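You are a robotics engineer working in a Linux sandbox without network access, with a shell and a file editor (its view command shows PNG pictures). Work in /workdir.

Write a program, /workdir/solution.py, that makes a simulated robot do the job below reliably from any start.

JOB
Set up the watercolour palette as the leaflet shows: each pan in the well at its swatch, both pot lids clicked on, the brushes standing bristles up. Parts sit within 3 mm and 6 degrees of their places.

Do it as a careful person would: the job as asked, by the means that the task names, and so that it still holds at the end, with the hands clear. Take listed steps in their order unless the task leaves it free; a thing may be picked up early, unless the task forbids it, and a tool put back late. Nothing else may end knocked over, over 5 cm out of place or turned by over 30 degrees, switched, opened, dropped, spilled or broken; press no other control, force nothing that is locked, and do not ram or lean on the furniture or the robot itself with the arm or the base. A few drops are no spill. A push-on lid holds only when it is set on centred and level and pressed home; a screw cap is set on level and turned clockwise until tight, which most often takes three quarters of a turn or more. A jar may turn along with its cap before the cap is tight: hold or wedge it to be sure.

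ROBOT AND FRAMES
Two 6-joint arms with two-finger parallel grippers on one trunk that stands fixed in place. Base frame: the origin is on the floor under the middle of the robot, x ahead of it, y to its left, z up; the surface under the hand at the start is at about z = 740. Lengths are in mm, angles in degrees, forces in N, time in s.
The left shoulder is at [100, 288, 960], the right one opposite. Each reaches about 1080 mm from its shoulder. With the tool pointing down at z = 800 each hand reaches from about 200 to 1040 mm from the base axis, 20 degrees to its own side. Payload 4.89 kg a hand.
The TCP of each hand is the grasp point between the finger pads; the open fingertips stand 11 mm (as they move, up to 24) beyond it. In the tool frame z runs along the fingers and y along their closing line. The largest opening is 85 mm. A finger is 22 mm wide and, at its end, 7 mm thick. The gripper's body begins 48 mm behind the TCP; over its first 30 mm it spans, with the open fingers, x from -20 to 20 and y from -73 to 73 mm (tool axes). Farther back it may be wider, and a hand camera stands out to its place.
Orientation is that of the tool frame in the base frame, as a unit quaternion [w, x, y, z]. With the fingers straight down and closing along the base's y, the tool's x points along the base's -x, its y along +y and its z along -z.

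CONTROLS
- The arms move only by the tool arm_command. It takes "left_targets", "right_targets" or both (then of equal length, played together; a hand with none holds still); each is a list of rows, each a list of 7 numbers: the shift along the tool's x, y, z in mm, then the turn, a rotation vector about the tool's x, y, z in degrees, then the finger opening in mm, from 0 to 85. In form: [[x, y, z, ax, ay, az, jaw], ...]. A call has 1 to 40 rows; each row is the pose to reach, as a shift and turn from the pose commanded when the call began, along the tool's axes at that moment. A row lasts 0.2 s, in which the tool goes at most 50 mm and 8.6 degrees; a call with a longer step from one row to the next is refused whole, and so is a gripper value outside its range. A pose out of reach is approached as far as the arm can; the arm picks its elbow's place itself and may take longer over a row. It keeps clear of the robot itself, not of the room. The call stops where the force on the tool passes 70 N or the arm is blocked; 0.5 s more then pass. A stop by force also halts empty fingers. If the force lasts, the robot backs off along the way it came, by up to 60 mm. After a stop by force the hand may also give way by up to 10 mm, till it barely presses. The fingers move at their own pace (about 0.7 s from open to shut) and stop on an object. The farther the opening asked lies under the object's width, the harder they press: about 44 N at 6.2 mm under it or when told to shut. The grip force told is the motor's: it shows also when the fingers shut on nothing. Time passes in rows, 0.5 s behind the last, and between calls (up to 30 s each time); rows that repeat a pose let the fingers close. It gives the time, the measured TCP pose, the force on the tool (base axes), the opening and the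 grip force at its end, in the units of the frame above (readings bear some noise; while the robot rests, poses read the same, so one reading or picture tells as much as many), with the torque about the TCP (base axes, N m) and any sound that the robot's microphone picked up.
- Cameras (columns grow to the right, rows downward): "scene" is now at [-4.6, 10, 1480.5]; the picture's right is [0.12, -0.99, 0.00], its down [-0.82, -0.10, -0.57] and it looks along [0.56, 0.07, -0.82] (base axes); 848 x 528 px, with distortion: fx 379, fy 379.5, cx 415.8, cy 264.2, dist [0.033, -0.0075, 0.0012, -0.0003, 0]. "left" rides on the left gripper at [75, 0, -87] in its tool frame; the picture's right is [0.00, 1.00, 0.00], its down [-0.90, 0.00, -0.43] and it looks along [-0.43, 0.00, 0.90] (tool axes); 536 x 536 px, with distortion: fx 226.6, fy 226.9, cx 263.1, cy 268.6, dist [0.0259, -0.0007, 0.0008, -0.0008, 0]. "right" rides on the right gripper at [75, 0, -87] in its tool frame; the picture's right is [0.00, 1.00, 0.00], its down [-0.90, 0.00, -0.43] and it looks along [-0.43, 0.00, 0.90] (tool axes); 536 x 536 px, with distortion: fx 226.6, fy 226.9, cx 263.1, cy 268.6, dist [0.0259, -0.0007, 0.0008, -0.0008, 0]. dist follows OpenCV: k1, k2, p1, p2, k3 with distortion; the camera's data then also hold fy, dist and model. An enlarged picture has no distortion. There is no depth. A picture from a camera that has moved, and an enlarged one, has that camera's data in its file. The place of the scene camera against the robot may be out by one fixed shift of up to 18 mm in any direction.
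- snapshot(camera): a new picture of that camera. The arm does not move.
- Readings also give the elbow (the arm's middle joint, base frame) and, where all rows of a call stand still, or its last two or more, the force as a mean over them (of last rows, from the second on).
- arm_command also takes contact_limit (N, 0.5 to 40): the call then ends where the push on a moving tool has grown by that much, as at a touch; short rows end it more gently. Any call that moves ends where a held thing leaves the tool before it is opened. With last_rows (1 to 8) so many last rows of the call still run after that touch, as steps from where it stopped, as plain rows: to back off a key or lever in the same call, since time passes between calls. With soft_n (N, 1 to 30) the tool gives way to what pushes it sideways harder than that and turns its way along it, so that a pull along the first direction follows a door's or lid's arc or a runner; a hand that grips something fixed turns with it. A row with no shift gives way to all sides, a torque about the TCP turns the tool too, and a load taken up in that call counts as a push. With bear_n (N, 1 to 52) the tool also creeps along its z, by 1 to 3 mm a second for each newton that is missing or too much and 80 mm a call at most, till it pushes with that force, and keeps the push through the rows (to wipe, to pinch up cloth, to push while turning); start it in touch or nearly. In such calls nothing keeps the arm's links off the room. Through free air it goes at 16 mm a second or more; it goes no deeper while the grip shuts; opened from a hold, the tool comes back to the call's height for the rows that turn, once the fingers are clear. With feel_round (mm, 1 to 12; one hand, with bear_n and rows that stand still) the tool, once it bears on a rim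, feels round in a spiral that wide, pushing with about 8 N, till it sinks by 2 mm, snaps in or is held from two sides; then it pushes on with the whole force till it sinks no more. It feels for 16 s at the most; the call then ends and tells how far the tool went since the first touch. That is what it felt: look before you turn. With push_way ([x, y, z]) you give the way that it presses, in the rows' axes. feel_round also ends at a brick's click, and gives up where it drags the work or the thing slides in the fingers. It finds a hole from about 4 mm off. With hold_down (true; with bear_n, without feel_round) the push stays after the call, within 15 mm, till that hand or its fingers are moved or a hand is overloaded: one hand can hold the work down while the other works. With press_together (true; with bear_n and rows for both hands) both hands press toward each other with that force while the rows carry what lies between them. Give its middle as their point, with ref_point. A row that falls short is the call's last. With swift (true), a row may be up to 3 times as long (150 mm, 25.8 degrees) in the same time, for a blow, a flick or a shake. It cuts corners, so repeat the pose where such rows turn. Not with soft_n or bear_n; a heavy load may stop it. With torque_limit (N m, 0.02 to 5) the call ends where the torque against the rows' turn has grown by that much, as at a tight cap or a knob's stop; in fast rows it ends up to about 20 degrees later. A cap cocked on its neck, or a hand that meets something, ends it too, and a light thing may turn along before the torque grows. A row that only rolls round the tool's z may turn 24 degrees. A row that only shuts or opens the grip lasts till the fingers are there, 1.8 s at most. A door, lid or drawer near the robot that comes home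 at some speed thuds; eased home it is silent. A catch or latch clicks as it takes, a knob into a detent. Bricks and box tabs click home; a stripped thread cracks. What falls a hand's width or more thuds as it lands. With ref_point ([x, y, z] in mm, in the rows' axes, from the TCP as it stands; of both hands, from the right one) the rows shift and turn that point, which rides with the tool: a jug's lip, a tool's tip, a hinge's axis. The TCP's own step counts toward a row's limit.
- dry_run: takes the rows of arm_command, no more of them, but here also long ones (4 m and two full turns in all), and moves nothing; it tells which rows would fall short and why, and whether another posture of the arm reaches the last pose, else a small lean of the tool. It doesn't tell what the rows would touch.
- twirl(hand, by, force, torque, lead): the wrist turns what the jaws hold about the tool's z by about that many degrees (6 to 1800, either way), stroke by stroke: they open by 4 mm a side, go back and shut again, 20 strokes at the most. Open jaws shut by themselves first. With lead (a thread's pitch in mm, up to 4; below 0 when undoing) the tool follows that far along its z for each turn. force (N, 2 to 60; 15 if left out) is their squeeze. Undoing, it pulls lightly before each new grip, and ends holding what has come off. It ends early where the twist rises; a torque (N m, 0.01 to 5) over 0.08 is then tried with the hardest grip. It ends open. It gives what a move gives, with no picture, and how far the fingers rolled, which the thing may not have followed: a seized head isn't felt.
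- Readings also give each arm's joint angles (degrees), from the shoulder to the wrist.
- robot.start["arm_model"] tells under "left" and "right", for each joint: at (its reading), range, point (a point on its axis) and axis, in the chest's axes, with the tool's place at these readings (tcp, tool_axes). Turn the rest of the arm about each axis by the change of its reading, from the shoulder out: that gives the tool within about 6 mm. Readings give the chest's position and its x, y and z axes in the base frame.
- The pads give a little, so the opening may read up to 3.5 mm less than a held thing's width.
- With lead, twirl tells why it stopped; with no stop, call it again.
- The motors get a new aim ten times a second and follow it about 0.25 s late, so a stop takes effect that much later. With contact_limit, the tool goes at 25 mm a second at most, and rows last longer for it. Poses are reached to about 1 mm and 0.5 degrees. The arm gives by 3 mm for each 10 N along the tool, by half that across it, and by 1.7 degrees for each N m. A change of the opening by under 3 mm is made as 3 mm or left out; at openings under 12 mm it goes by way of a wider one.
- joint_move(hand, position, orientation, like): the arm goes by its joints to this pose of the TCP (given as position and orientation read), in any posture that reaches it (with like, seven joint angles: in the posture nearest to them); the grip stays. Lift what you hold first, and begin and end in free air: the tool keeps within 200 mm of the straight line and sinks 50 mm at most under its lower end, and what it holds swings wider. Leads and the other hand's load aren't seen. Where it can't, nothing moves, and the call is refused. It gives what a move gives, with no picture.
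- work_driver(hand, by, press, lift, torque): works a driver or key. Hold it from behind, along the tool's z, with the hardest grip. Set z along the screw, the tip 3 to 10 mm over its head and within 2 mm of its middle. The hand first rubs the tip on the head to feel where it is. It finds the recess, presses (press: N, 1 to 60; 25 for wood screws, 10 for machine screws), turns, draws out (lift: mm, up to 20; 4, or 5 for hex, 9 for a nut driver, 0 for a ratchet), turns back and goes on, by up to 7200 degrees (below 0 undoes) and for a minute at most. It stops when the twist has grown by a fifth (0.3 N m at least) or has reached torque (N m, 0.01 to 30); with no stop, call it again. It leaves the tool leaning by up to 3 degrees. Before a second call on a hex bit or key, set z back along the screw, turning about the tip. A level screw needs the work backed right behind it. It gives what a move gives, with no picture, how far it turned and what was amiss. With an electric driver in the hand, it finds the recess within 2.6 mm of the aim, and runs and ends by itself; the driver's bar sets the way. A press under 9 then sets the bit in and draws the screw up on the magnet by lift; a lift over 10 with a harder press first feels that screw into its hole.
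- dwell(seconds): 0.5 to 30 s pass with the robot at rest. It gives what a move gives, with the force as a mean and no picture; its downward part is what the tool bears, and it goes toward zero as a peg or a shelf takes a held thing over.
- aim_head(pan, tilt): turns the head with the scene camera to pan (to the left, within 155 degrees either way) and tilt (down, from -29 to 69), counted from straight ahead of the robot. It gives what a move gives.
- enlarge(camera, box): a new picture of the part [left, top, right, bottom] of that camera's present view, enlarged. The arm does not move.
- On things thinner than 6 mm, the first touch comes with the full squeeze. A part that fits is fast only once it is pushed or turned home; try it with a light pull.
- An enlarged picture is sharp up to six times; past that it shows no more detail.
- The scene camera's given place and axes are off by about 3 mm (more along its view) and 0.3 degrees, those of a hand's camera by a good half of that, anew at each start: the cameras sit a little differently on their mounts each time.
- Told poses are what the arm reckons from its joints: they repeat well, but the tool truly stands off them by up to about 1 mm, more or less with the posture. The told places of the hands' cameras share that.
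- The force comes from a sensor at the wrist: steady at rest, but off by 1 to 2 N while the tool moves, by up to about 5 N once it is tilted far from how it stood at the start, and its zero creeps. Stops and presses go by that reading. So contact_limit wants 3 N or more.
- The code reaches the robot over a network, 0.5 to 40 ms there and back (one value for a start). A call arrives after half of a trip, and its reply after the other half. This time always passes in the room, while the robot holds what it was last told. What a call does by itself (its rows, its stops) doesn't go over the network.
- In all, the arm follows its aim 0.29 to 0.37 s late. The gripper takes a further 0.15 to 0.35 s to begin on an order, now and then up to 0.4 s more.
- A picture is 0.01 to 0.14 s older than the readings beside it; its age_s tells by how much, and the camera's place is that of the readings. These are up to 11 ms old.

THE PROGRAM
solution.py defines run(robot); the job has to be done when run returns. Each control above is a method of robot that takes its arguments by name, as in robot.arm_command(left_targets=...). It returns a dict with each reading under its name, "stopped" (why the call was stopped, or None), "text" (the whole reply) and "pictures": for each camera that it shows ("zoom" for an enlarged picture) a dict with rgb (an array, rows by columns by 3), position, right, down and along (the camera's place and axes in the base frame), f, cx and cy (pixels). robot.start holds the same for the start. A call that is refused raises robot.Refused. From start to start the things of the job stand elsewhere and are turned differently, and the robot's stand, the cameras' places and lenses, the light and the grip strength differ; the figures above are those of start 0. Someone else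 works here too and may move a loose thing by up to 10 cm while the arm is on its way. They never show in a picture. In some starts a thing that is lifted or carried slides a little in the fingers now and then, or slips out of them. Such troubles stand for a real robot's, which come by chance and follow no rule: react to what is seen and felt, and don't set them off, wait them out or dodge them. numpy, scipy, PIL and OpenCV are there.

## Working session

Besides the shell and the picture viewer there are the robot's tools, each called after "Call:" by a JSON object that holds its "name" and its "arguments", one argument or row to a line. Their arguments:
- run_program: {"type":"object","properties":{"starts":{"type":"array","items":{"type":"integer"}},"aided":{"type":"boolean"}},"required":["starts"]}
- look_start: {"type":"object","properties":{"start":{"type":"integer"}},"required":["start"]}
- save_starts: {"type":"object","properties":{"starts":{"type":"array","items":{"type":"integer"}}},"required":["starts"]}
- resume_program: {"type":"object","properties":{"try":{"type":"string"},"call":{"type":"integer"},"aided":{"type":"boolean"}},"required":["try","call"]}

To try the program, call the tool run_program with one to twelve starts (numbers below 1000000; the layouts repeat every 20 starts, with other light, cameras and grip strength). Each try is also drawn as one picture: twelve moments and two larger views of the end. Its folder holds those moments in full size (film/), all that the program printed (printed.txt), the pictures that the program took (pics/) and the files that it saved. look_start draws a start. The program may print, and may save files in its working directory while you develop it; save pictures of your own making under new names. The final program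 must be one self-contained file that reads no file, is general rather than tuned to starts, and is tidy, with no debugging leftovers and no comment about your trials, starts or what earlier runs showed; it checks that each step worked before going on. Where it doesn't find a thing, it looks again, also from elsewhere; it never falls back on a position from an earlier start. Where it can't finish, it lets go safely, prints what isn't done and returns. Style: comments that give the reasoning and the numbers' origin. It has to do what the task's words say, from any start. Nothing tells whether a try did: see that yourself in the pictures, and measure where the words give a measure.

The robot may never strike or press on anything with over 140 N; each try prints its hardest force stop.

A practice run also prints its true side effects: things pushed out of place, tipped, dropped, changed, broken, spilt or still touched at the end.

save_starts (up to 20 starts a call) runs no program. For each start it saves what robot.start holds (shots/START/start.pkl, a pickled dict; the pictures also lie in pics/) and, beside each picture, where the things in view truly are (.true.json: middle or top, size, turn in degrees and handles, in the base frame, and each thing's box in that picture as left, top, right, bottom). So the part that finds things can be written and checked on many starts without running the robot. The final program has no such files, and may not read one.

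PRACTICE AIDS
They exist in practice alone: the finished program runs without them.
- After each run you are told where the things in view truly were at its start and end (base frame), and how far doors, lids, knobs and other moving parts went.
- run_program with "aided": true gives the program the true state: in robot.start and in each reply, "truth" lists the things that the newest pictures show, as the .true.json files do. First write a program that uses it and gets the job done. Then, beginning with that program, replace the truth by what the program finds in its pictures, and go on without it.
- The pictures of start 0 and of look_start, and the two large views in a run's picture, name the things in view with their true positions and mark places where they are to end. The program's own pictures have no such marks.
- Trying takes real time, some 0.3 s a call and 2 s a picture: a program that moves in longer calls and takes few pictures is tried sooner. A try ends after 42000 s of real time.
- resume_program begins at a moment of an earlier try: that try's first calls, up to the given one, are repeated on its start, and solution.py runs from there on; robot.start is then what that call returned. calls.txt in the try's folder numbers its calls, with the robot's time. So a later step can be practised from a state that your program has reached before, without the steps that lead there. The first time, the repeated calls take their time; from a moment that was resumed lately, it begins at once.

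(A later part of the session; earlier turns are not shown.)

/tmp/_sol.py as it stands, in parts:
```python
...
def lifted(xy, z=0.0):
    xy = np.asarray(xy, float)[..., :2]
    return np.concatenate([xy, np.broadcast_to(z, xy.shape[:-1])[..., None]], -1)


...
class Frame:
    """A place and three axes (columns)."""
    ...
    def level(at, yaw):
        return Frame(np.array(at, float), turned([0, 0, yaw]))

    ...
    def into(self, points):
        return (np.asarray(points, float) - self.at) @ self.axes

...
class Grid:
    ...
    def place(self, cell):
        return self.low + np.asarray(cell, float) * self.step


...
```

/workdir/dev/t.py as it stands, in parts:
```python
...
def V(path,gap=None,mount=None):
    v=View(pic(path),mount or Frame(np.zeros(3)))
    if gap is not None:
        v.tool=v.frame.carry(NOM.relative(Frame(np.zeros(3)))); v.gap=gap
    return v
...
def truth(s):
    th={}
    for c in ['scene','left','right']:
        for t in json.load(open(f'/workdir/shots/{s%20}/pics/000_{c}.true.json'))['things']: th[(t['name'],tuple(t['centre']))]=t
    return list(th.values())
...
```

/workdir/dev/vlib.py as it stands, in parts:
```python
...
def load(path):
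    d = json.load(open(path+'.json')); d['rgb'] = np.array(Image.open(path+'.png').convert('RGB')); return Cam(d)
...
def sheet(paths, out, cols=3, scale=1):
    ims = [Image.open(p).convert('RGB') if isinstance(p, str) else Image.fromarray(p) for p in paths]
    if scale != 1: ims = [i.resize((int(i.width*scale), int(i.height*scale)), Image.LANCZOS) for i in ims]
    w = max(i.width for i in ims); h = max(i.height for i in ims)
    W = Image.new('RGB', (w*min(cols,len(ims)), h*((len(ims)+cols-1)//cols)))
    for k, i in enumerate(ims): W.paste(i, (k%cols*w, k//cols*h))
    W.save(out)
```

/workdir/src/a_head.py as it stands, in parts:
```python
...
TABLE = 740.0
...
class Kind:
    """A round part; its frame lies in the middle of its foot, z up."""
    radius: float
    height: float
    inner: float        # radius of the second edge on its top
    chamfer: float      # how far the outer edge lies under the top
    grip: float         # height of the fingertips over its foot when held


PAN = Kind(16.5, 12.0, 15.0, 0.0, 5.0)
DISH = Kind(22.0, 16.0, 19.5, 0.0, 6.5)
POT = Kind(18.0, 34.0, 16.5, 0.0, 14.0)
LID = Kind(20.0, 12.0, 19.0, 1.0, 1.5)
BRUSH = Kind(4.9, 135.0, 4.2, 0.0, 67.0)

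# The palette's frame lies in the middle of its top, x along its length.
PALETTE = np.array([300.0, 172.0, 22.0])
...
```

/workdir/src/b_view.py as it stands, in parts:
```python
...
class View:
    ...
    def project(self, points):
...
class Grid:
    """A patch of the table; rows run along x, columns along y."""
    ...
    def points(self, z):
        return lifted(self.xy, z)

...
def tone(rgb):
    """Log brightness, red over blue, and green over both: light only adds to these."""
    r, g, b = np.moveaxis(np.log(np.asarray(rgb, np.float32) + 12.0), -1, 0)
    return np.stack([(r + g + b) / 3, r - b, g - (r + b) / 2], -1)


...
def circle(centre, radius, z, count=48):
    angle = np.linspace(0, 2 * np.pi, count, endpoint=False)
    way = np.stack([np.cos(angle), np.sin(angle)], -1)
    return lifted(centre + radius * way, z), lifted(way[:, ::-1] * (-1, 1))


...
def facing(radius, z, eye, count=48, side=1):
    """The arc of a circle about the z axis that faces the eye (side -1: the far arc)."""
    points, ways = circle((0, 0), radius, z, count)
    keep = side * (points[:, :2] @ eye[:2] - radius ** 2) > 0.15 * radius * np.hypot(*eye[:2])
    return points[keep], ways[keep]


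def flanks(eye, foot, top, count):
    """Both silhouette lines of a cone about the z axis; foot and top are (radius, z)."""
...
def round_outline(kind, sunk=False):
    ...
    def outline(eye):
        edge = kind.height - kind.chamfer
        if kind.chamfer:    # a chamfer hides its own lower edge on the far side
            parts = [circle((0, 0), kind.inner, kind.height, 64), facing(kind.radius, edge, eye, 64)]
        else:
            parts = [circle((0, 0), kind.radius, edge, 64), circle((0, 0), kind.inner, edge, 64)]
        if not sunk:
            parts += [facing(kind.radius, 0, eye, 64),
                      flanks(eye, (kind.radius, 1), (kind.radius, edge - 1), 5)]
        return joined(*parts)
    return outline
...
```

```bash
cd /workdir && cat dev/t.py && cat dev/xlib.py && ls dev runs
```

```text
import sys,glob,json,pickle,time
import numpy as np, cv2
from PIL import Image
np.set_printoptions(precision=2,suppress=True,linewidth=170)
sys.path.insert(0,'/workdir/dev')
from vlib import sheet
_src=''.join(open(f).read() for f in sorted(glob.glob('/workdir/src/*.py')))
open('/tmp/_sol.py','w').write(_src)
exec(compile(_src,'/tmp/_sol.py','exec'))
def pic(path):
    path=path.replace('.png','')
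    d=json.load(open(path+'.json')); d['rgb']=np.array(Image.open(path+'.png').convert('RGB')); return d
NOM=Frame(np.array([75.,0,-87.]),np.array([[0,1,0],[-0.9026,0,-0.4305],[-0.4305,0,0.9026]]).T)
def V(path,gap=None,mount=None):
    v=View(pic(path),mount or Frame(np.zeros(3)))
    if gap is not None:
        v.tool=v.frame.carry(NOM.relative(Frame(np.zeros(3)))); v.gap=gap
    return v
def draw(v,outline,pose,im=None,col=(0,255,0),k=1):
    im=cv2.resize(v.rgb.astype(np.uint8),None,fx=k,fy=k,interpolation=cv2.INTER_CUBIC) if im is None else im
    P=pose.out(outline(pose.into(v.frame.at))[0]); s=v.shows(P)
    for uv in v.project(P[s]): cv2.circle(im,tuple(np.rint(((uv+.5)*k-.5)*8).astype(int)),6,col,-1,cv2.LINE_AA,3)
    return im
def truth(s):
    th={}
    for c in ['scene','left','right']:
        for t in json.load(open(f'/workdir/shots/{s%20}/pics/000_{c}.true.json'))['things']: th[(t['name'],tuple(t['centre']))]=t
    return list(th.values())
def eul(f): return Rotation.from_matrix(f.axes).as_euler('xyz',degrees=True)
import numpy as np, cv2, pickle, time
from scipy.spatial.transform import Rotation as Rot
DOWN = np.diag([-1.0, 1.0, -1.0])
def down(yaw):
    return Rot.from_euler('z', yaw, degrees=True).as_matrix() @ DOWN
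def qmat(q):
    return Rot.from_quat([q[1], q[2], q[3], q[0]]).as_matrix()
class X:
    def __init__(s, robot):
        s.r = robot; s.last = robot.start
        s.jaw = {h: s.last[h+'_finger_gap'] if s.last[h+'_finger_gap']<84 else 85 for h in ('left','right')}
    def pose(s, h):
        return np.array(s.last[h+'_position'], float), qmat(s.last[h+'_orientation'])
    def go(s, h, p=None, R=None, jaw=None, step=40, hold=0, **kw):
        p0, R0 = s.pose(h)
        p = p0 if p is None else np.array(p, float); R = R0 if R is None else R
        if jaw is not None: s.jaw[h] = jaw
        d = R0.T @ (p - p0); rv = np.degrees(Rot.from_matrix(R0.T @ R).as_rotvec())
        n = int(max(1, np.ceil(np.linalg.norm(d)/step), np.ceil(np.linalg.norm(rv)/8)))
        rows = [[*(d*i/n), *(rv*i/n), s.jaw[h]] for i in range(1, n+1)]
        rows += [rows[-1]]*hold
        s.last = s.r.arm_command(**{h+'_targets': [[float(v) for v in r] for r in rows]}, **kw)
        if s.last['stopped']: print('STOP', s.last['stopped'])
        return s.last
    def rep(s, h, tag=''):
        l = s.last
        print(tag, 't', l['clock'], l[h+'_position'], l[h+'_orientation'], 'F', l[h+'_contact_force'], 'M', l[h+'_moment'], 'gap', l[h+'_finger_gap'], l[h+'_finger_force'], {k: v for k, v in l.items() if k not in s.r.start and 'allow' not in k})
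dev:
e1.py
e2.py
e3.py
e4.py
m1.py
m2.py
m3.py
m4.py
m5.py
t.py
t1.py
t2.py
t3.py
vlib.py
xlib.py

runs:
002_start1
003_start0
004_start0
005_start1
006_start0
007_start21
007_start23
007_start26
007_start28
007_start31
007_start33
007_start36
007_start39
```

View /workdir/start0/pics/000_scene.png

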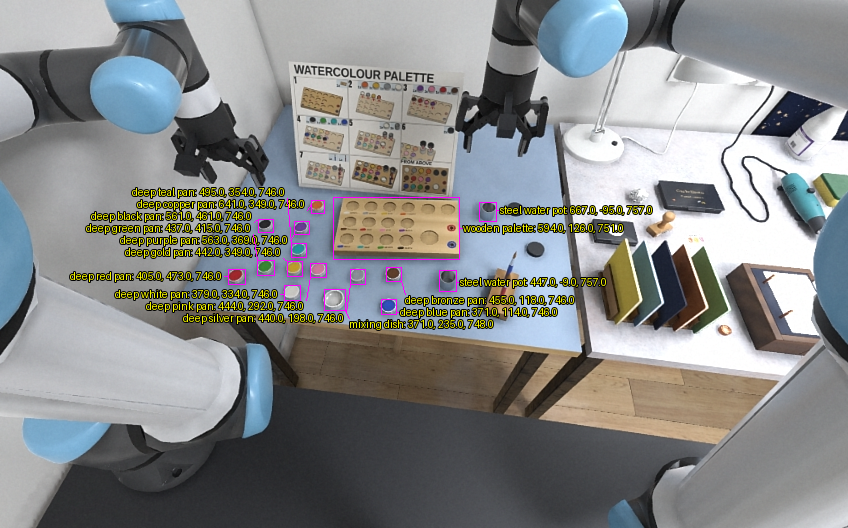

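```bash
cd /workdir && cat dev/e4.py && ls runs/007_start21/pics && cat dev/vlib.py && cat runs/007_start21/calls.txt | cut -c1-200
```

```text
def proj(pic, P):
    q = (np.array(P,float)-pic['position'])@np.array([pic['right'],pic['down'],pic['along']]).T
    return q[:,:2]/q[:,2:]*pic['f']+[pic['cx'],pic['cy']]
def run(robot):
    x = X(robot)
    pal = [t for t in robot.start['truth'] if 'palette' in t['name']][0]['centre']
    x.go('left', [400,400,1100], down(0))
    x.go('right', [400,-400,1100], down(0))
    pic = robot.snapshot(camera='scene')['pictures']['scene']
    def tile(x0,x1,y0,y1):
        uv = proj(pic, [[a,b,740] for a in (x0,x1) for b in (y0,y1)])
        robot.enlarge(camera='scene', box=[int(v) for v in (*np.maximum(uv.min(0),0), *np.minimum(uv.max(0),[848,528]))])
    tile(250,1000,-330,660)
    for a,b in ((pal[0]-330,pal[0]-30),(pal[0]-100,pal[0]+250)):
        for c,d in ((130,660),(-330,200)): tile(a,b,c,d)
    x.go('left',[pal[0]-60,350,1000],down(0),hold=1); robot.snapshot(camera='left')
    for yaw in (-70,0,60):
        x.go('left',[pal[0],pal[1],910],down(yaw),hold=1); robot.enlarge(camera='left',box=[68,0,468,400])
    x.go('left', [400,400,1100], down(0))
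    x.go('right',[pal[0],-100,1000],down(0),hold=1); robot.snapshot(camera='right')
000_left.json
000_left.png
000_right.json
000_right.png
000_scene.json
000_scene.png
003_scene.json
003_scene.png
004_zoom.json
004_zoom.png
005_zoom.json
005_zoom.png
006_zoom.json
006_zoom.png
007_zoom.json
007_zoom.png
008_zoom.json
008_zoom.png
010_left.json
010_left.png
013_zoom.json
013_zoom.png
015_zoom.json
015_zoom.png
018_zoom.json
018_zoom.png
022_right.json
022_right.png
import numpy as np, cv2, json
from PIL import Image
class Cam:
    def __init__(s, d):
        s.p = np.array(d['position'], float)
        R = np.array([d['right'], d['down'], d['along']], float).T
        u, _, vt = np.linalg.svd(R); s.R = u @ vt
        s.fx = d['f']; s.fy = d.get('fy', d['f']); s.cx = d['cx']; s.cy = d['cy']
        s.dist = np.array(d.get('dist', [0]*5), float); s.rgb = d.get('rgb')
    def proj(s, P):
        q = (np.asarray(P, float) - s.p) @ s.R
        x, y = q[...,0]/q[...,2], q[...,1]/q[...,2]
        k1,k2,p1,p2,k3 = s.dist; r2 = x*x+y*y; g = 1+r2*(k1+r2*(k2+r2*k3))
        xd = x*g+2*p1*x*y+p2*(r2+2*x*x); yd = y*g+p1*(r2+2*y*y)+2*p2*x*y
        return np.stack([s.fx*xd+s.cx, s.fy*yd+s.cy], -1)
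    def ray(s, uv):
        uv = np.asarray(uv, float).reshape(-1,1,2)
        K = np.array([[s.fx,0,s.cx],[0,s.fy,s.cy],[0,0,1]])
        n = cv2.undistortPoints(uv, K, s.dist).reshape(-1,2)
        return np.c_[n, np.ones(len(n))] @ s.R.T
    def plane(s, uv, z):
        d = s.ray(uv); return s.p + d*((z-s.p[2])/d[:,2])[:,None]
    def ortho(s, c, yaw, w, h, z, res):
        a = np.radians(yaw); ex = np.array([np.cos(a), np.sin(a), 0]); ey = np.array([-np.sin(a), np.cos(a), 0])
        u = (np.arange(int(w*res))-(int(w*res)-1)/2)/res; v = -(np.arange(int(h*res))-(int(h*res)-1)/2)/res
        P = np.array([c[0], c[1], z]) + u[None,:,None]*ex + v[:,None,None]*ey
        m = s.proj(P).astype(np.float32)
        return cv2.remap(s.rgb, m[...,0], m[...,1], cv2.INTER_CUBIC)
def load(path):
    d = json.load(open(path+'.json')); d['rgb'] = np.array(Image.open(path+'.png').convert('RGB')); return Cam(d)
def tri(cams, uvs):
    A = np.zeros((3,3)); b = np.zeros(3)
    for c, uv in zip(cams, uvs):
        d = c.ray(uv)[0]; d /= np.linalg.norm(d); M = np.eye(3)-np.outer(d,d); A += M; b += M@c.p
    return np.linalg.solve(A, b)
def sheet(paths, out, cols=3, scale=1):
    ims = [Image.open(p).convert('RGB') if isinstance(p, str) else Image.fromarray(p) for p in paths]
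    if scale != 1: ims = [i.resize((int(i.width*scale), int(i.height*scale)), Image.LANCZOS) for i in ims]
    w = max(i.width for i in ims); h = max(i.height for i in ims)
    W = Image.new('RGB', (w*min(cols,len(ims)), h*((len(ims)+cols-1)//cols)))
    for k, i in enumerate(ims): W.paste(i, (k%cols*w, k//cols*h))
    W.save(out)
1 1.1 s arm_command
2 3.8 s arm_command
3 3.8 s snapshot
4 3.9 s enlarge
5 3.9 s enlarge
6 4.0 s enlarge
7 4.0 s enlarge
8 4.0 s enlarge
9 6.7 s arm_command
10 6.8 s snapshot
11 9.4 s arm_command
12 9.5 s enlarge
13 12.2 s arm_command
14 12.2 s enlarge
15 14.7 s arm_command
16 14.7 s enlarge
17 18.0 s arm_command
18 21.4 s arm_command
19 21.4 s snapshot
```

```bash
cd /workdir && python -c "
import sys; sys.path.insert(0,'dev')
from vlib import *
sheet([f'runs/007_start{s}/pics/004_zoom.png' for s in (21,23,26,28,31,33)],'v/a.png',cols=2,scale=0.9)"
```

```text
(no output)
```

View /workdir/v/a.png

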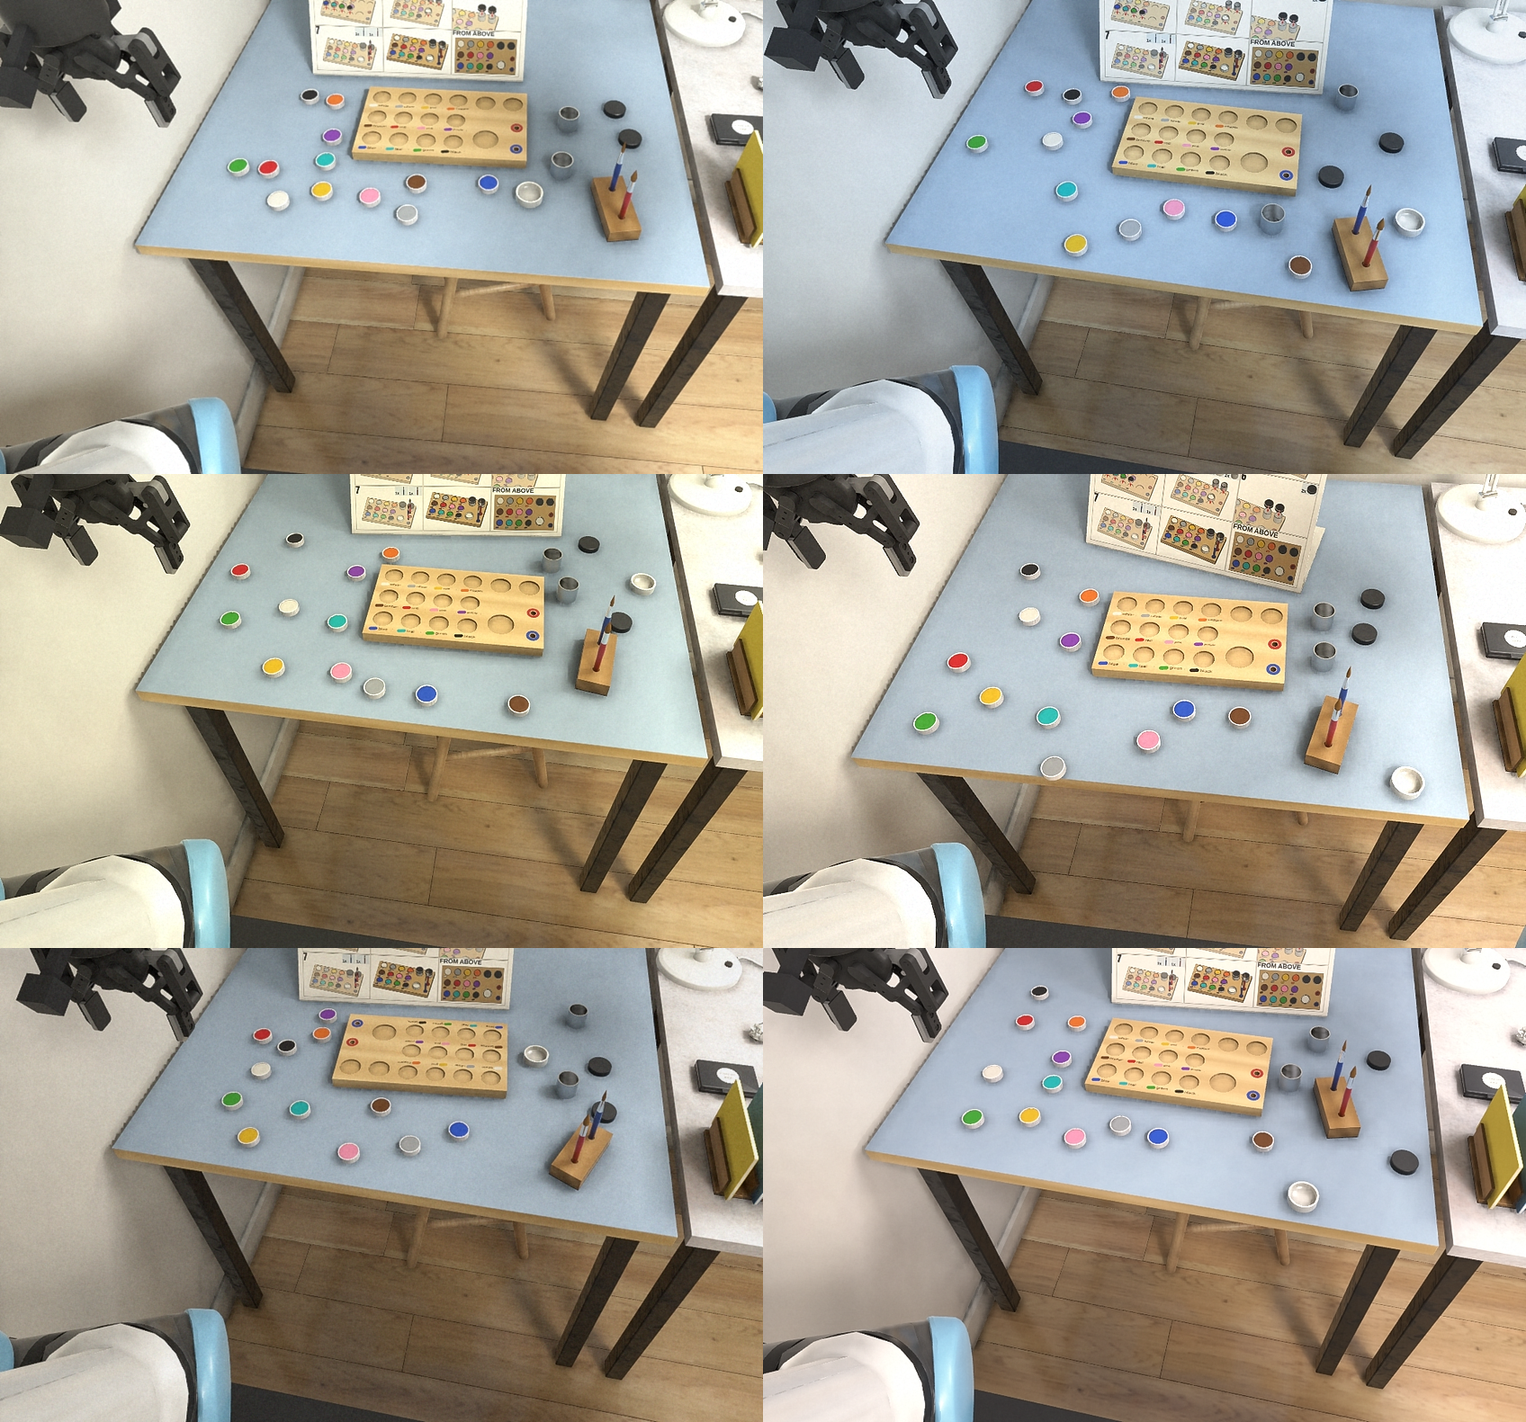

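```bash
cd /workdir && python -c "
import pickle,numpy as np
s=pickle.load(open('shots/0/start.pkl','rb'))
m=s['arm_model']
for h in ('left','right'):
    print(h, m[h].keys() if isinstance(m[h],dict) else type(m[h]))
    print(m[h])
print([k for k in s])
for k in (3,7,11,15):
    s=pickle.load(open(f'shots/{k}/start.pkl','rb')); print(s['left_position'],s['left_orientation'],s['right_position'],s['right_orientation'],s['chest position'],s['head pan, tilt'], s['left_joint angles'], s['right_joint angles'])
"
```

```text
left dict_keys(['at', 'range', 'point', 'axis', 'slides', 'tcp', 'tool_axes'])
{'at': [-16.87, -9.69, 0.0, 121.84, 112.18, 89.98, -16.89], 'range': [[-170.0, 170.0], [-95.0, 112.0], [0.0, 0.0], [2.0, 164.0], [-66.0, 273.0], [-170.0, 170.0], [-175.0, 175.0]], 'point': [[60.0, 420.0, 0.0], [100.1, 287.9, 0.0], [100.1, 287.9, 0.0], [-6.4, 392.5, 418.9], [341.0, 497.9, 271.1], [377.9, 376.4, 271.1], [473.7, 405.4, 171.2]], 'axis': [[0.0, 0.0, -1.0], [-0.2903, 0.957, 0.0], [0.0, 0.0, 0.0], [-0.2903, 0.957, 0.0], [0.2903, -0.957, 0.0], [0.957, 0.2903, 0.0004], [-0.0005, 0.0003, 1.0]], 'slides': [False, False, False, False, False, False, False], 'tcp': [473.7, 405.4, 29.1], 'tool_axes': [[-1.0, 0.0004, -0.0005], [0.0004, 1.0, -0.0003], [0.0005, -0.0003, -1.0]]}
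right dict_keys(['at', 'range', 'point', 'axis', 'slides', 'tcp', 'tool_axes'])
{'at': [22.79, 15.37, 0.0, 87.13, 102.53, 89.88, 22.83], 'range': [[-170.0, 170.0], [-95.0, 112.0], [0.0, 0.0], [2.0, 164.0], [-66.0, 273.0], [-170.0, 170.0], [-175.0, 175.0]], 'point': [[60.0, -420.0, 0.0], [6.5, -292.8, 0.0], [6.5, -292.8, 0.0], [161.2, -369.9, 409.8], [514.0, -221.6, 324.9], [464.8, -104.6, 324.9], [556.9, -65.6, 225.0]], 'axis': [[0.0, 0.0, 1.0], [-0.3874, 0.9219, 0.0], [0.0, 0.0, 0.0], [-0.3874, 0.9219, 0.0], [0.3874, -0.9219, 0.0], [-0.9219, -0.3874, -0.0004], [-0.0004, 0.0021, -1.0]], 'slides': [False, False, False, False, False, False, False], 'tcp': [556.9, -65.3, 82.9], 'tool_axes': [[-1.0, 0.0006, 0.0004], [0.0006, 1.0, 0.0021], [-0.0004, 0.0021, -1.0]]}
['stopped', 'text', 'clock', 'left_position', 'left_orientation', 'left_contact_force', 'left_moment', 'left_finger_gap', 'left_finger_force', 'left_joint angles', 'left_elbow', 'right_position', 'right_orientation', 'right_contact_force', 'right_moment', 'right_finger_gap', 'right_finger_force', 'right_joint angles', 'right_elbow', 'chest position', 'chest axes', 'head pan, tilt', 'pictures', 'arm_model']
[511.6, 349.1, 1045.1] [-0.001, 0.0, 1.0, 0.0] [598.5, -84.6, 993.0] [-0.001, -0.001, 1.0, 0.001] [0.0, -0.0, 960.1] [8.9, 50.1] [-8.2, -5.8, 0.0, 109.9, 103.9, 90.0, -8.2] [19.7, 20.4, 0.0, 87.9, 108.3, 89.9, 19.6]
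[440.3, 474.3, 1006.4] [0.0, 0.001, 1.0, 0.0] [557.7, -54.7, 990.5] [0.0, 0.0, 1.0, 0.0] [-0.0, 0.0, 960.0] [15.5, 50.9] [-28.5, -15.4, 0.0, 123.5, 108.1, 90.0, -28.6] [23.7, 18.3, 0.0, 91.3, 109.6, 90.0, 23.7]
[411.3, 431.4, 1039.4] [-0.001, -0.001, 1.0, -0.001] [560.5, -9.0, 1031.4] [0.0, 0.0, 1.0, 0.0] [0.0, 0.1, 960.0] [14.3, 47.3] [-24.3, -22.1, 0.0, 122.7, 100.5, 89.9, -24.3] [27.4, 20.7, 0.0, 81.7, 102.4, 90.0, 27.4]
[418.2, 493.4, 1051.4] [0.0, 0.0, 1.0, 0.0] [559.0, 40.0, 1052.7] [0.0, 0.001, 1.0, 0.0] [-0.1, 0.1, 960.0] [17.0, 53.1] [-33.1, -20.1, 0.0, 119.8, 99.6, 90.0, -33.1] [31.3, 24.6, 0.0, 73.0, 97.6, 90.0, 31.3]
```

```bash
cd /workdir && python - <<'E'
import re
a=open('src/a_head.py').read()
a=a.replace('''    chamfer: float      # how far the outer edge lies under the top
    grip: float         # height of the fingertips over its foot when held


PAN = Kind(16.5, 12.0, 15.0, 0.0, 5.0)
DISH = Kind(22.0, 16.0, 19.5, 0.0, 6.5)
POT = Kind(18.0, 34.0, 16.5, 0.0, 14.0)
LID = Kind(20.0, 12.0, 19.0, 1.0, 1.5)
BRUSH = Kind(4.9, 135.0, 4.2, 0.0, 67.0)
''','''    chamfer: float      # how far the outer edge lies under the top
    bevel: float        # how far the wall ends over the foot
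    grip: float         # height of the fingertips over its foot when held


PAN = Kind(16.5, 12.0, 15.2, 0.0, 1.5, 5.5)
DISH = Kind(22.0, 16.0, 19.5, 0.0, 1.5, 7.0)
POT = Kind(18.0, 34.0, 16.4, 0.0, 1.5, 14.0)
LID = Kind(20.5, 11.1, 19.5, 1.1, 0.0, 2.5)
BRUSH = Kind(4.9, 135.0, 4.2, 0.0, 0.0, 67.0)
''')
open('src/a_head.py','w').write(a)
b=open('src/b_view.py').read()
b=b.replace('''        if kind.chamfer:    # a chamfer hides its own lower edge on the far side
            parts = [circle((0, 0), kind.inner, kind.height, 64), facing(kind.radius, edge, eye, 64)]
        else:
            parts = [circle((0, 0), kind.radius, edge, 64), circle((0, 0), kind.inner, edge, 64)]
        if not sunk:
            parts += [facing(kind.radius, 0, eye, 64),
                      flanks(eye, (kind.radius, 1), (kind.radius, edge - 1), 5)]
''','''        if not kind.chamfer:
            parts = [circle((0, 0), kind.radius, edge, 64), circle((0, 0), kind.inner, edge, 64)]
        elif eye[2] > np.hypot(*eye[:2]):
            parts = [circle((0, 0), kind.radius, edge, 64)]
        else:       # seen from under 45 degrees, the top hides the chamfer's far side
            parts = [facing(kind.inner, kind.height, eye, 64, -1), facing(kind.radius, edge, eye, 64)]
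        if not sunk:
            parts += [facing(kind.radius, kind.bevel, eye, 64),
                      flanks(eye, (kind.radius, kind.bevel + 1), (kind.radius, edge - 1), 5)]
''')
open('src/b_view.py','w').write(b)
E
cat > src/c_find.py <<'E'


# ------------------------------------------------- finding things from afar

class Overview:
    """Enlarged pictures from one place, read as one picture."""

    def __init__(self, views):
        self.views, self.eye = views, views[0].frame.at

    def choice(self, points):
        """For each point, the picture that has it farthest from its border."""
        inset = [np.minimum(uv, view.size - uv).min(-1)
                 for view in self.views for uv in [view.project(points)]]
        return np.argmax(inset, 0)

    def best(self, point):
        return self.views[int(self.choice(point))]

    def colours(self, points):
        layers = np.array([view.colours(points) for view in self.views])
        return np.take_along_axis(layers, self.choice(points)[None, ..., None], 0)[0]

    def shade(self, points):
        """The typical tone at these points."""
        return np.median(tone(self.colours(points)), 0)

    def at_height(self, point, z):
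        """The point at height z on the same line of sight."""
        return self.eye + (point - self.eye) * (z - self.eye[2]) / (point[2] - self.eye[2])


def disc(centre, radius):
    """Points spread over a level disc."""
    return np.concatenate([circle(centre[:2], r, centre[2], 16)[0]
                           for r in radius * np.sqrt([0.1, 0.4, 0.7, 1.0])])
E
cat > dev/s1.py <<'E'
exec(open('/workdir/dev/t.py').read())
ims=[]
for s in (21,23,26,28,31,33,36,39):
    d=f'runs/007_start{s}/pics/'
    v=V(d+'003_scene')
    grid=Grid((100,-600),(1300,900),4.)
    sh=tone(v.colours(grid.points(TABLE)))
    mid=(np.abs(grid.xy-(550,180))<(200,380)).all(-1)
    col=np.median(sh[mid],0)
    mask=(np.linalg.norm((sh-col)[...,1:],axis=-1)<0.11)&(np.abs((sh-col)[...,0])<0.45)
    mask=cv2.morphologyEx(mask.astype(np.uint8),cv2.MORPH_OPEN,np.ones((5,5)))
    n,lab,st,_=cv2.connectedComponentsWithStats(mask,connectivity=4)
    k=1+st[1:,4].argmax()
    r=cv2.minAreaRect(grid.xy[lab==k].astype(np.float32))
    print(s,col,np.array(r[0]),np.array(r[1]),round(r[2],1))
    im=v.colours(grid.points(TABLE)).astype(np.uint8); im[lab==k]=(im[lab==k]*0.6).astype(np.uint8)
    cv2.polylines(im,[np.rint(((cv2.boxPoints(r)-grid.low)/4)[:,::-1]).astype(np.int32)],True,(255,0,0))
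    ims.append(im[::-1,::-1].copy())
sheet(ims,'v/a.png',cols=4)
E
python dev/s1.py
```

```text
21 [ 5.18 -0.13  0.02] [841.96 136.14] [753.86 872.01] 0.4
23 [ 4.99 -0.31  0.01] [800. 136.] [872. 752.] 90.0
26 [5.18 0.06 0.05] [ 972. -458.] [284. 576.] 90.0
28 [ 5.13 -0.09  0.02] [766. 166.] [764. 876.] 0.0
31 [ 5.03 -0.1   0.02] [856. 184.] [872. 760.] 90.0
33 [ 5.06 -0.11 -0.01] [844. 190.] [876. 760.] 90.0
36 [ 5.15 -0.13  0.04] [647.78 138.81] [757.41 873.94] 0.3
39 [ 5.1  -0.16 -0.02] [756. 182.] [860. 744.] 90.0
```

View /workdir/v/a.png

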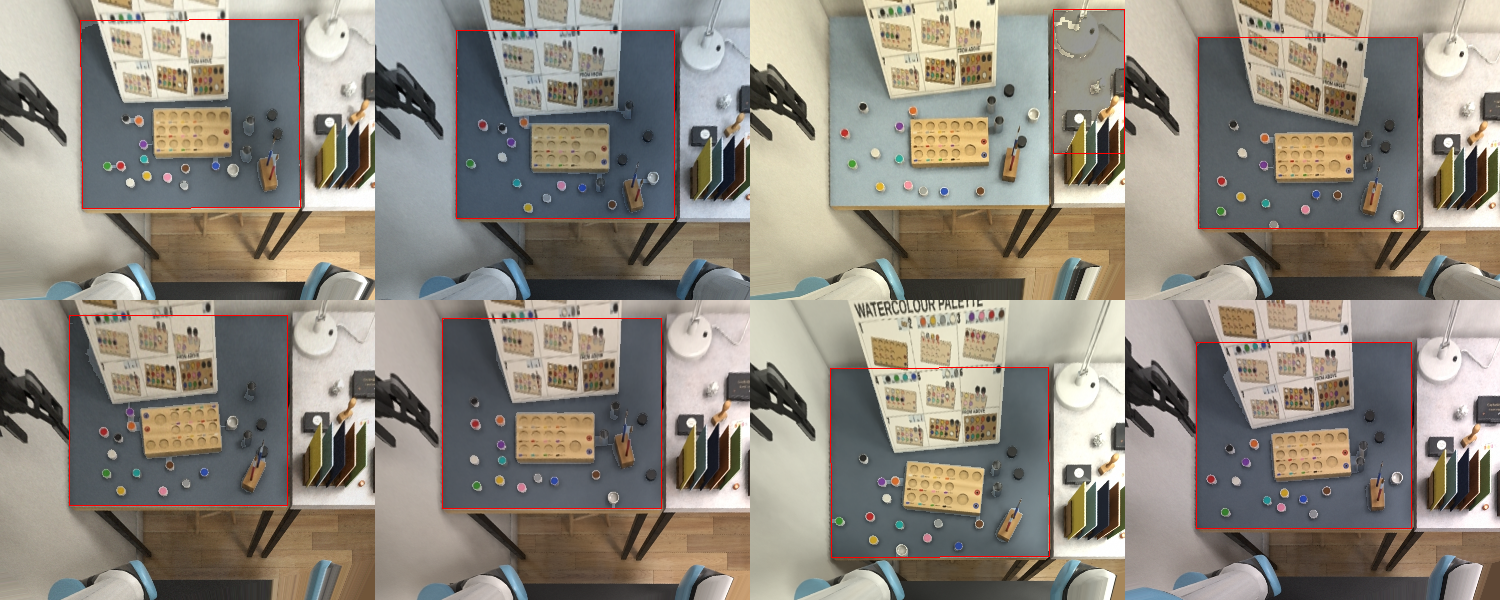

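```bash
cd /workdir && cat >> src/c_find.py <<'E'


def ramp(value, none, full):
    """0 at `none`, 1 at `full`, straight between."""
    return np.clip((value - none) / (full - none), 0, 1)


def unlike(a, b):
    """Distance between tones; brightness counts less, as shadows and glare change it."""
    return np.linalg.norm((a - b) * (0.7, 1.0, 1.3), axis=-1)


@dataclass
class Table:
    low: np.ndarray     # near right corner
    high: np.ndarray    # far left corner
    shade: np.ndarray


def find_table(view):
    """The largest patch of the colour that is commonest within the arms' reach."""
    grid = Grid((100, -650), (1350, 950), 4.0)
    shade = tone(view.colours(grid.points(TABLE)))
    near = shade[(np.abs(grid.xy - (650, 150)) < (350, 400)).all(-1)][::37]
    common = near[(unlike(near[:, None], near) < 0.06).sum(1).argmax()]
    off = shade - common
    alike = (np.linalg.norm(off[..., 1:], axis=-1) < 0.11) & (np.abs(off[..., 0]) < 0.45)
    alike = cv2.morphologyEx(alike.astype(np.uint8), cv2.MORPH_OPEN, np.ones((5, 5)))
    _, labels, stats, _ = cv2.connectedComponentsWithStats(alike, connectivity=4)
    top = labels == 1 + stats[1:, cv2.CC_STAT_AREA].argmax()
    low, high = np.percentile(grid.xy[top], [0.2, 99.8], axis=0)
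    return Table(low, high, np.median(shade[top], 0))


def match_shape(grid, evidence, z, reach, inside, around, yaws):
    """Where the evidence is high `inside` a shape and low `around` it: pose and contrast."""
    span = np.arange(-(reach // grid.step), reach // grid.step + 1) * grid.step
    window = lifted(np.stack(np.meshgrid(span, span, indexing='ij'), -1))
    best = None, -np.inf
    for yaw in yaws:
        local = np.abs(Frame.level((0, 0, 0), yaw).into(window))[..., :2]
        plus = (local < inside).all(-1)
        minus = (local < around).all(-1) & ~plus
        kernel = plus / plus.sum() - minus / minus.sum()
        score = cv2.filter2D(evidence.astype(np.float32), -1, kernel, borderType=cv2.BORDER_CONSTANT)
        cell = np.unravel_index(score.argmax(), score.shape)
        if score[cell] > best[1]:
            best = Frame.level(lifted(grid.place(cell), z), yaw), score[cell]
    return best
E
cat > dev/s1.py <<'E'
exec(open('/workdir/dev/t.py').read())
ims=[]
for s in (21,23,26,28,31,33,36,39):
    d=f'runs/007_start{s}/pics/'
    v=V(d+'003_scene')
    tb=find_table(v); print(s,tb)
    ov=Overview([V(d+f'{k:03d}_zoom') for k in (5,6,7,8)])
    grid=Grid(tb.low-10,tb.high+10,1.)
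    rgb=ov.colours(grid.points(752.))
    sh=tone(rgb)-tb.shade
    pal=[t for t in truth(s) if 'palette' in t['name']][0]
    for t in sorted(truth(s),key=lambda t:t['name']):
        if s in (23,26): print('   ',t['name'],ov.shade(disc(lifted(t['centre'],752),8))-tb.shade)
    if s in (23,26): ims.append(rgb.astype(np.uint8)[:600][::-1,::-1].copy()); ims.append(np.clip(128+sh[:600][::-1,::-1]*128,0,255).astype(np.uint8))
sheet(ims,'v/a.png',cols=2,scale=0.9)
E
python dev/s1.py
```

```text
21 Table(low=array([ 468., -298.]), high=array([1216.,  570.]), shade=array([ 5.22, -0.15,  0.02], dtype=float32))
23 Table(low=array([ 428., -302.]), high=array([1172.,  570.]), shade=array([ 5.  , -0.32,  0.01], dtype=float32))
    deep black pan [-0.91  0.19 -0.01]
    deep blue pan [-0.25 -0.94 -0.14]
    deep bronze pan [-0.5   0.86 -0.03]
    deep copper pan [-0.18  1.4   0.01]
    deep gold pan [-0.07  1.53  0.47]
    deep green pan [-0.42  0.29  0.78]
    deep pink pan [ 0.33  0.43 -0.29]
    deep purple pan [-0.16 -0.04 -0.64]
    deep red pan [-0.48  1.27 -0.59]
    deep silver pan [ 0.18  0.15 -0.01]
    deep teal pan [-0.21 -1.05  0.62]
    deep white pan [0.43 0.27 0.01]
    mixing dish [ 0.5   0.26 -0.  ]
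    steel water pot [-0.21  0.    0.  ]
    steel water pot [-0.11  0.    0.  ]
    wooden palette [0.32 0.62 0.07]
26 Table(low=array([ 480., -294.]), high=array([1232.,  574.]), shade=array([ 5.22, -0.06,  0.05], dtype=float32))
    deep black pan [-1.1   0.21 -0.01]
    deep blue pan [-0.43 -0.98 -0.15]
    deep bronze pan [-0.66  0.88 -0.01]
    deep copper pan [-0.39  1.54  0.06]
    deep gold pan [-0.27  1.59  0.51]
    deep green pan [-0.59  0.34  0.82]
    deep pink pan [ 0.1   0.43 -0.29]
    deep purple pan [-0.32 -0.05 -0.68]
    deep red pan [-0.65  1.35 -0.62]
    deep silver pan [ 0.01  0.15 -0.  ]
    deep teal pan [-0.36 -1.08  0.63]
    deep white pan [0.27 0.25 0.02]
    mixing dish [0.3  0.22 0.01]
    steel water pot [-0.31  0.1  -0.  ]
    steel water pot [-0.24 -0.01 -0.  ]
    wooden palette [0.14 0.6  0.09]
28 Table(low=array([ 388., -274.]), high=array([1144.,  602.]), shade=array([ 5.12, -0.09,  0.01], dtype=float32))
31 Table(low=array([ 476., -250.]), high=array([1232.,  618.]), shade=array([ 5.05, -0.12,  0.01], dtype=float32))
33 Table(low=array([ 464., -246.]), high=array([1220.,  626.]), shade=array([ 5.05, -0.14, -0.01], dtype=float32))
36 Table(low=array([ 268., -294.]), high=array([1024.,  574.]), shade=array([ 5.13, -0.13,  0.03], dtype=float32))
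39 Table(low=array([ 384., -250.]), high=array([1128.,  610.]), shade=array([ 5.08, -0.17, -0.02], dtype=float32))
```

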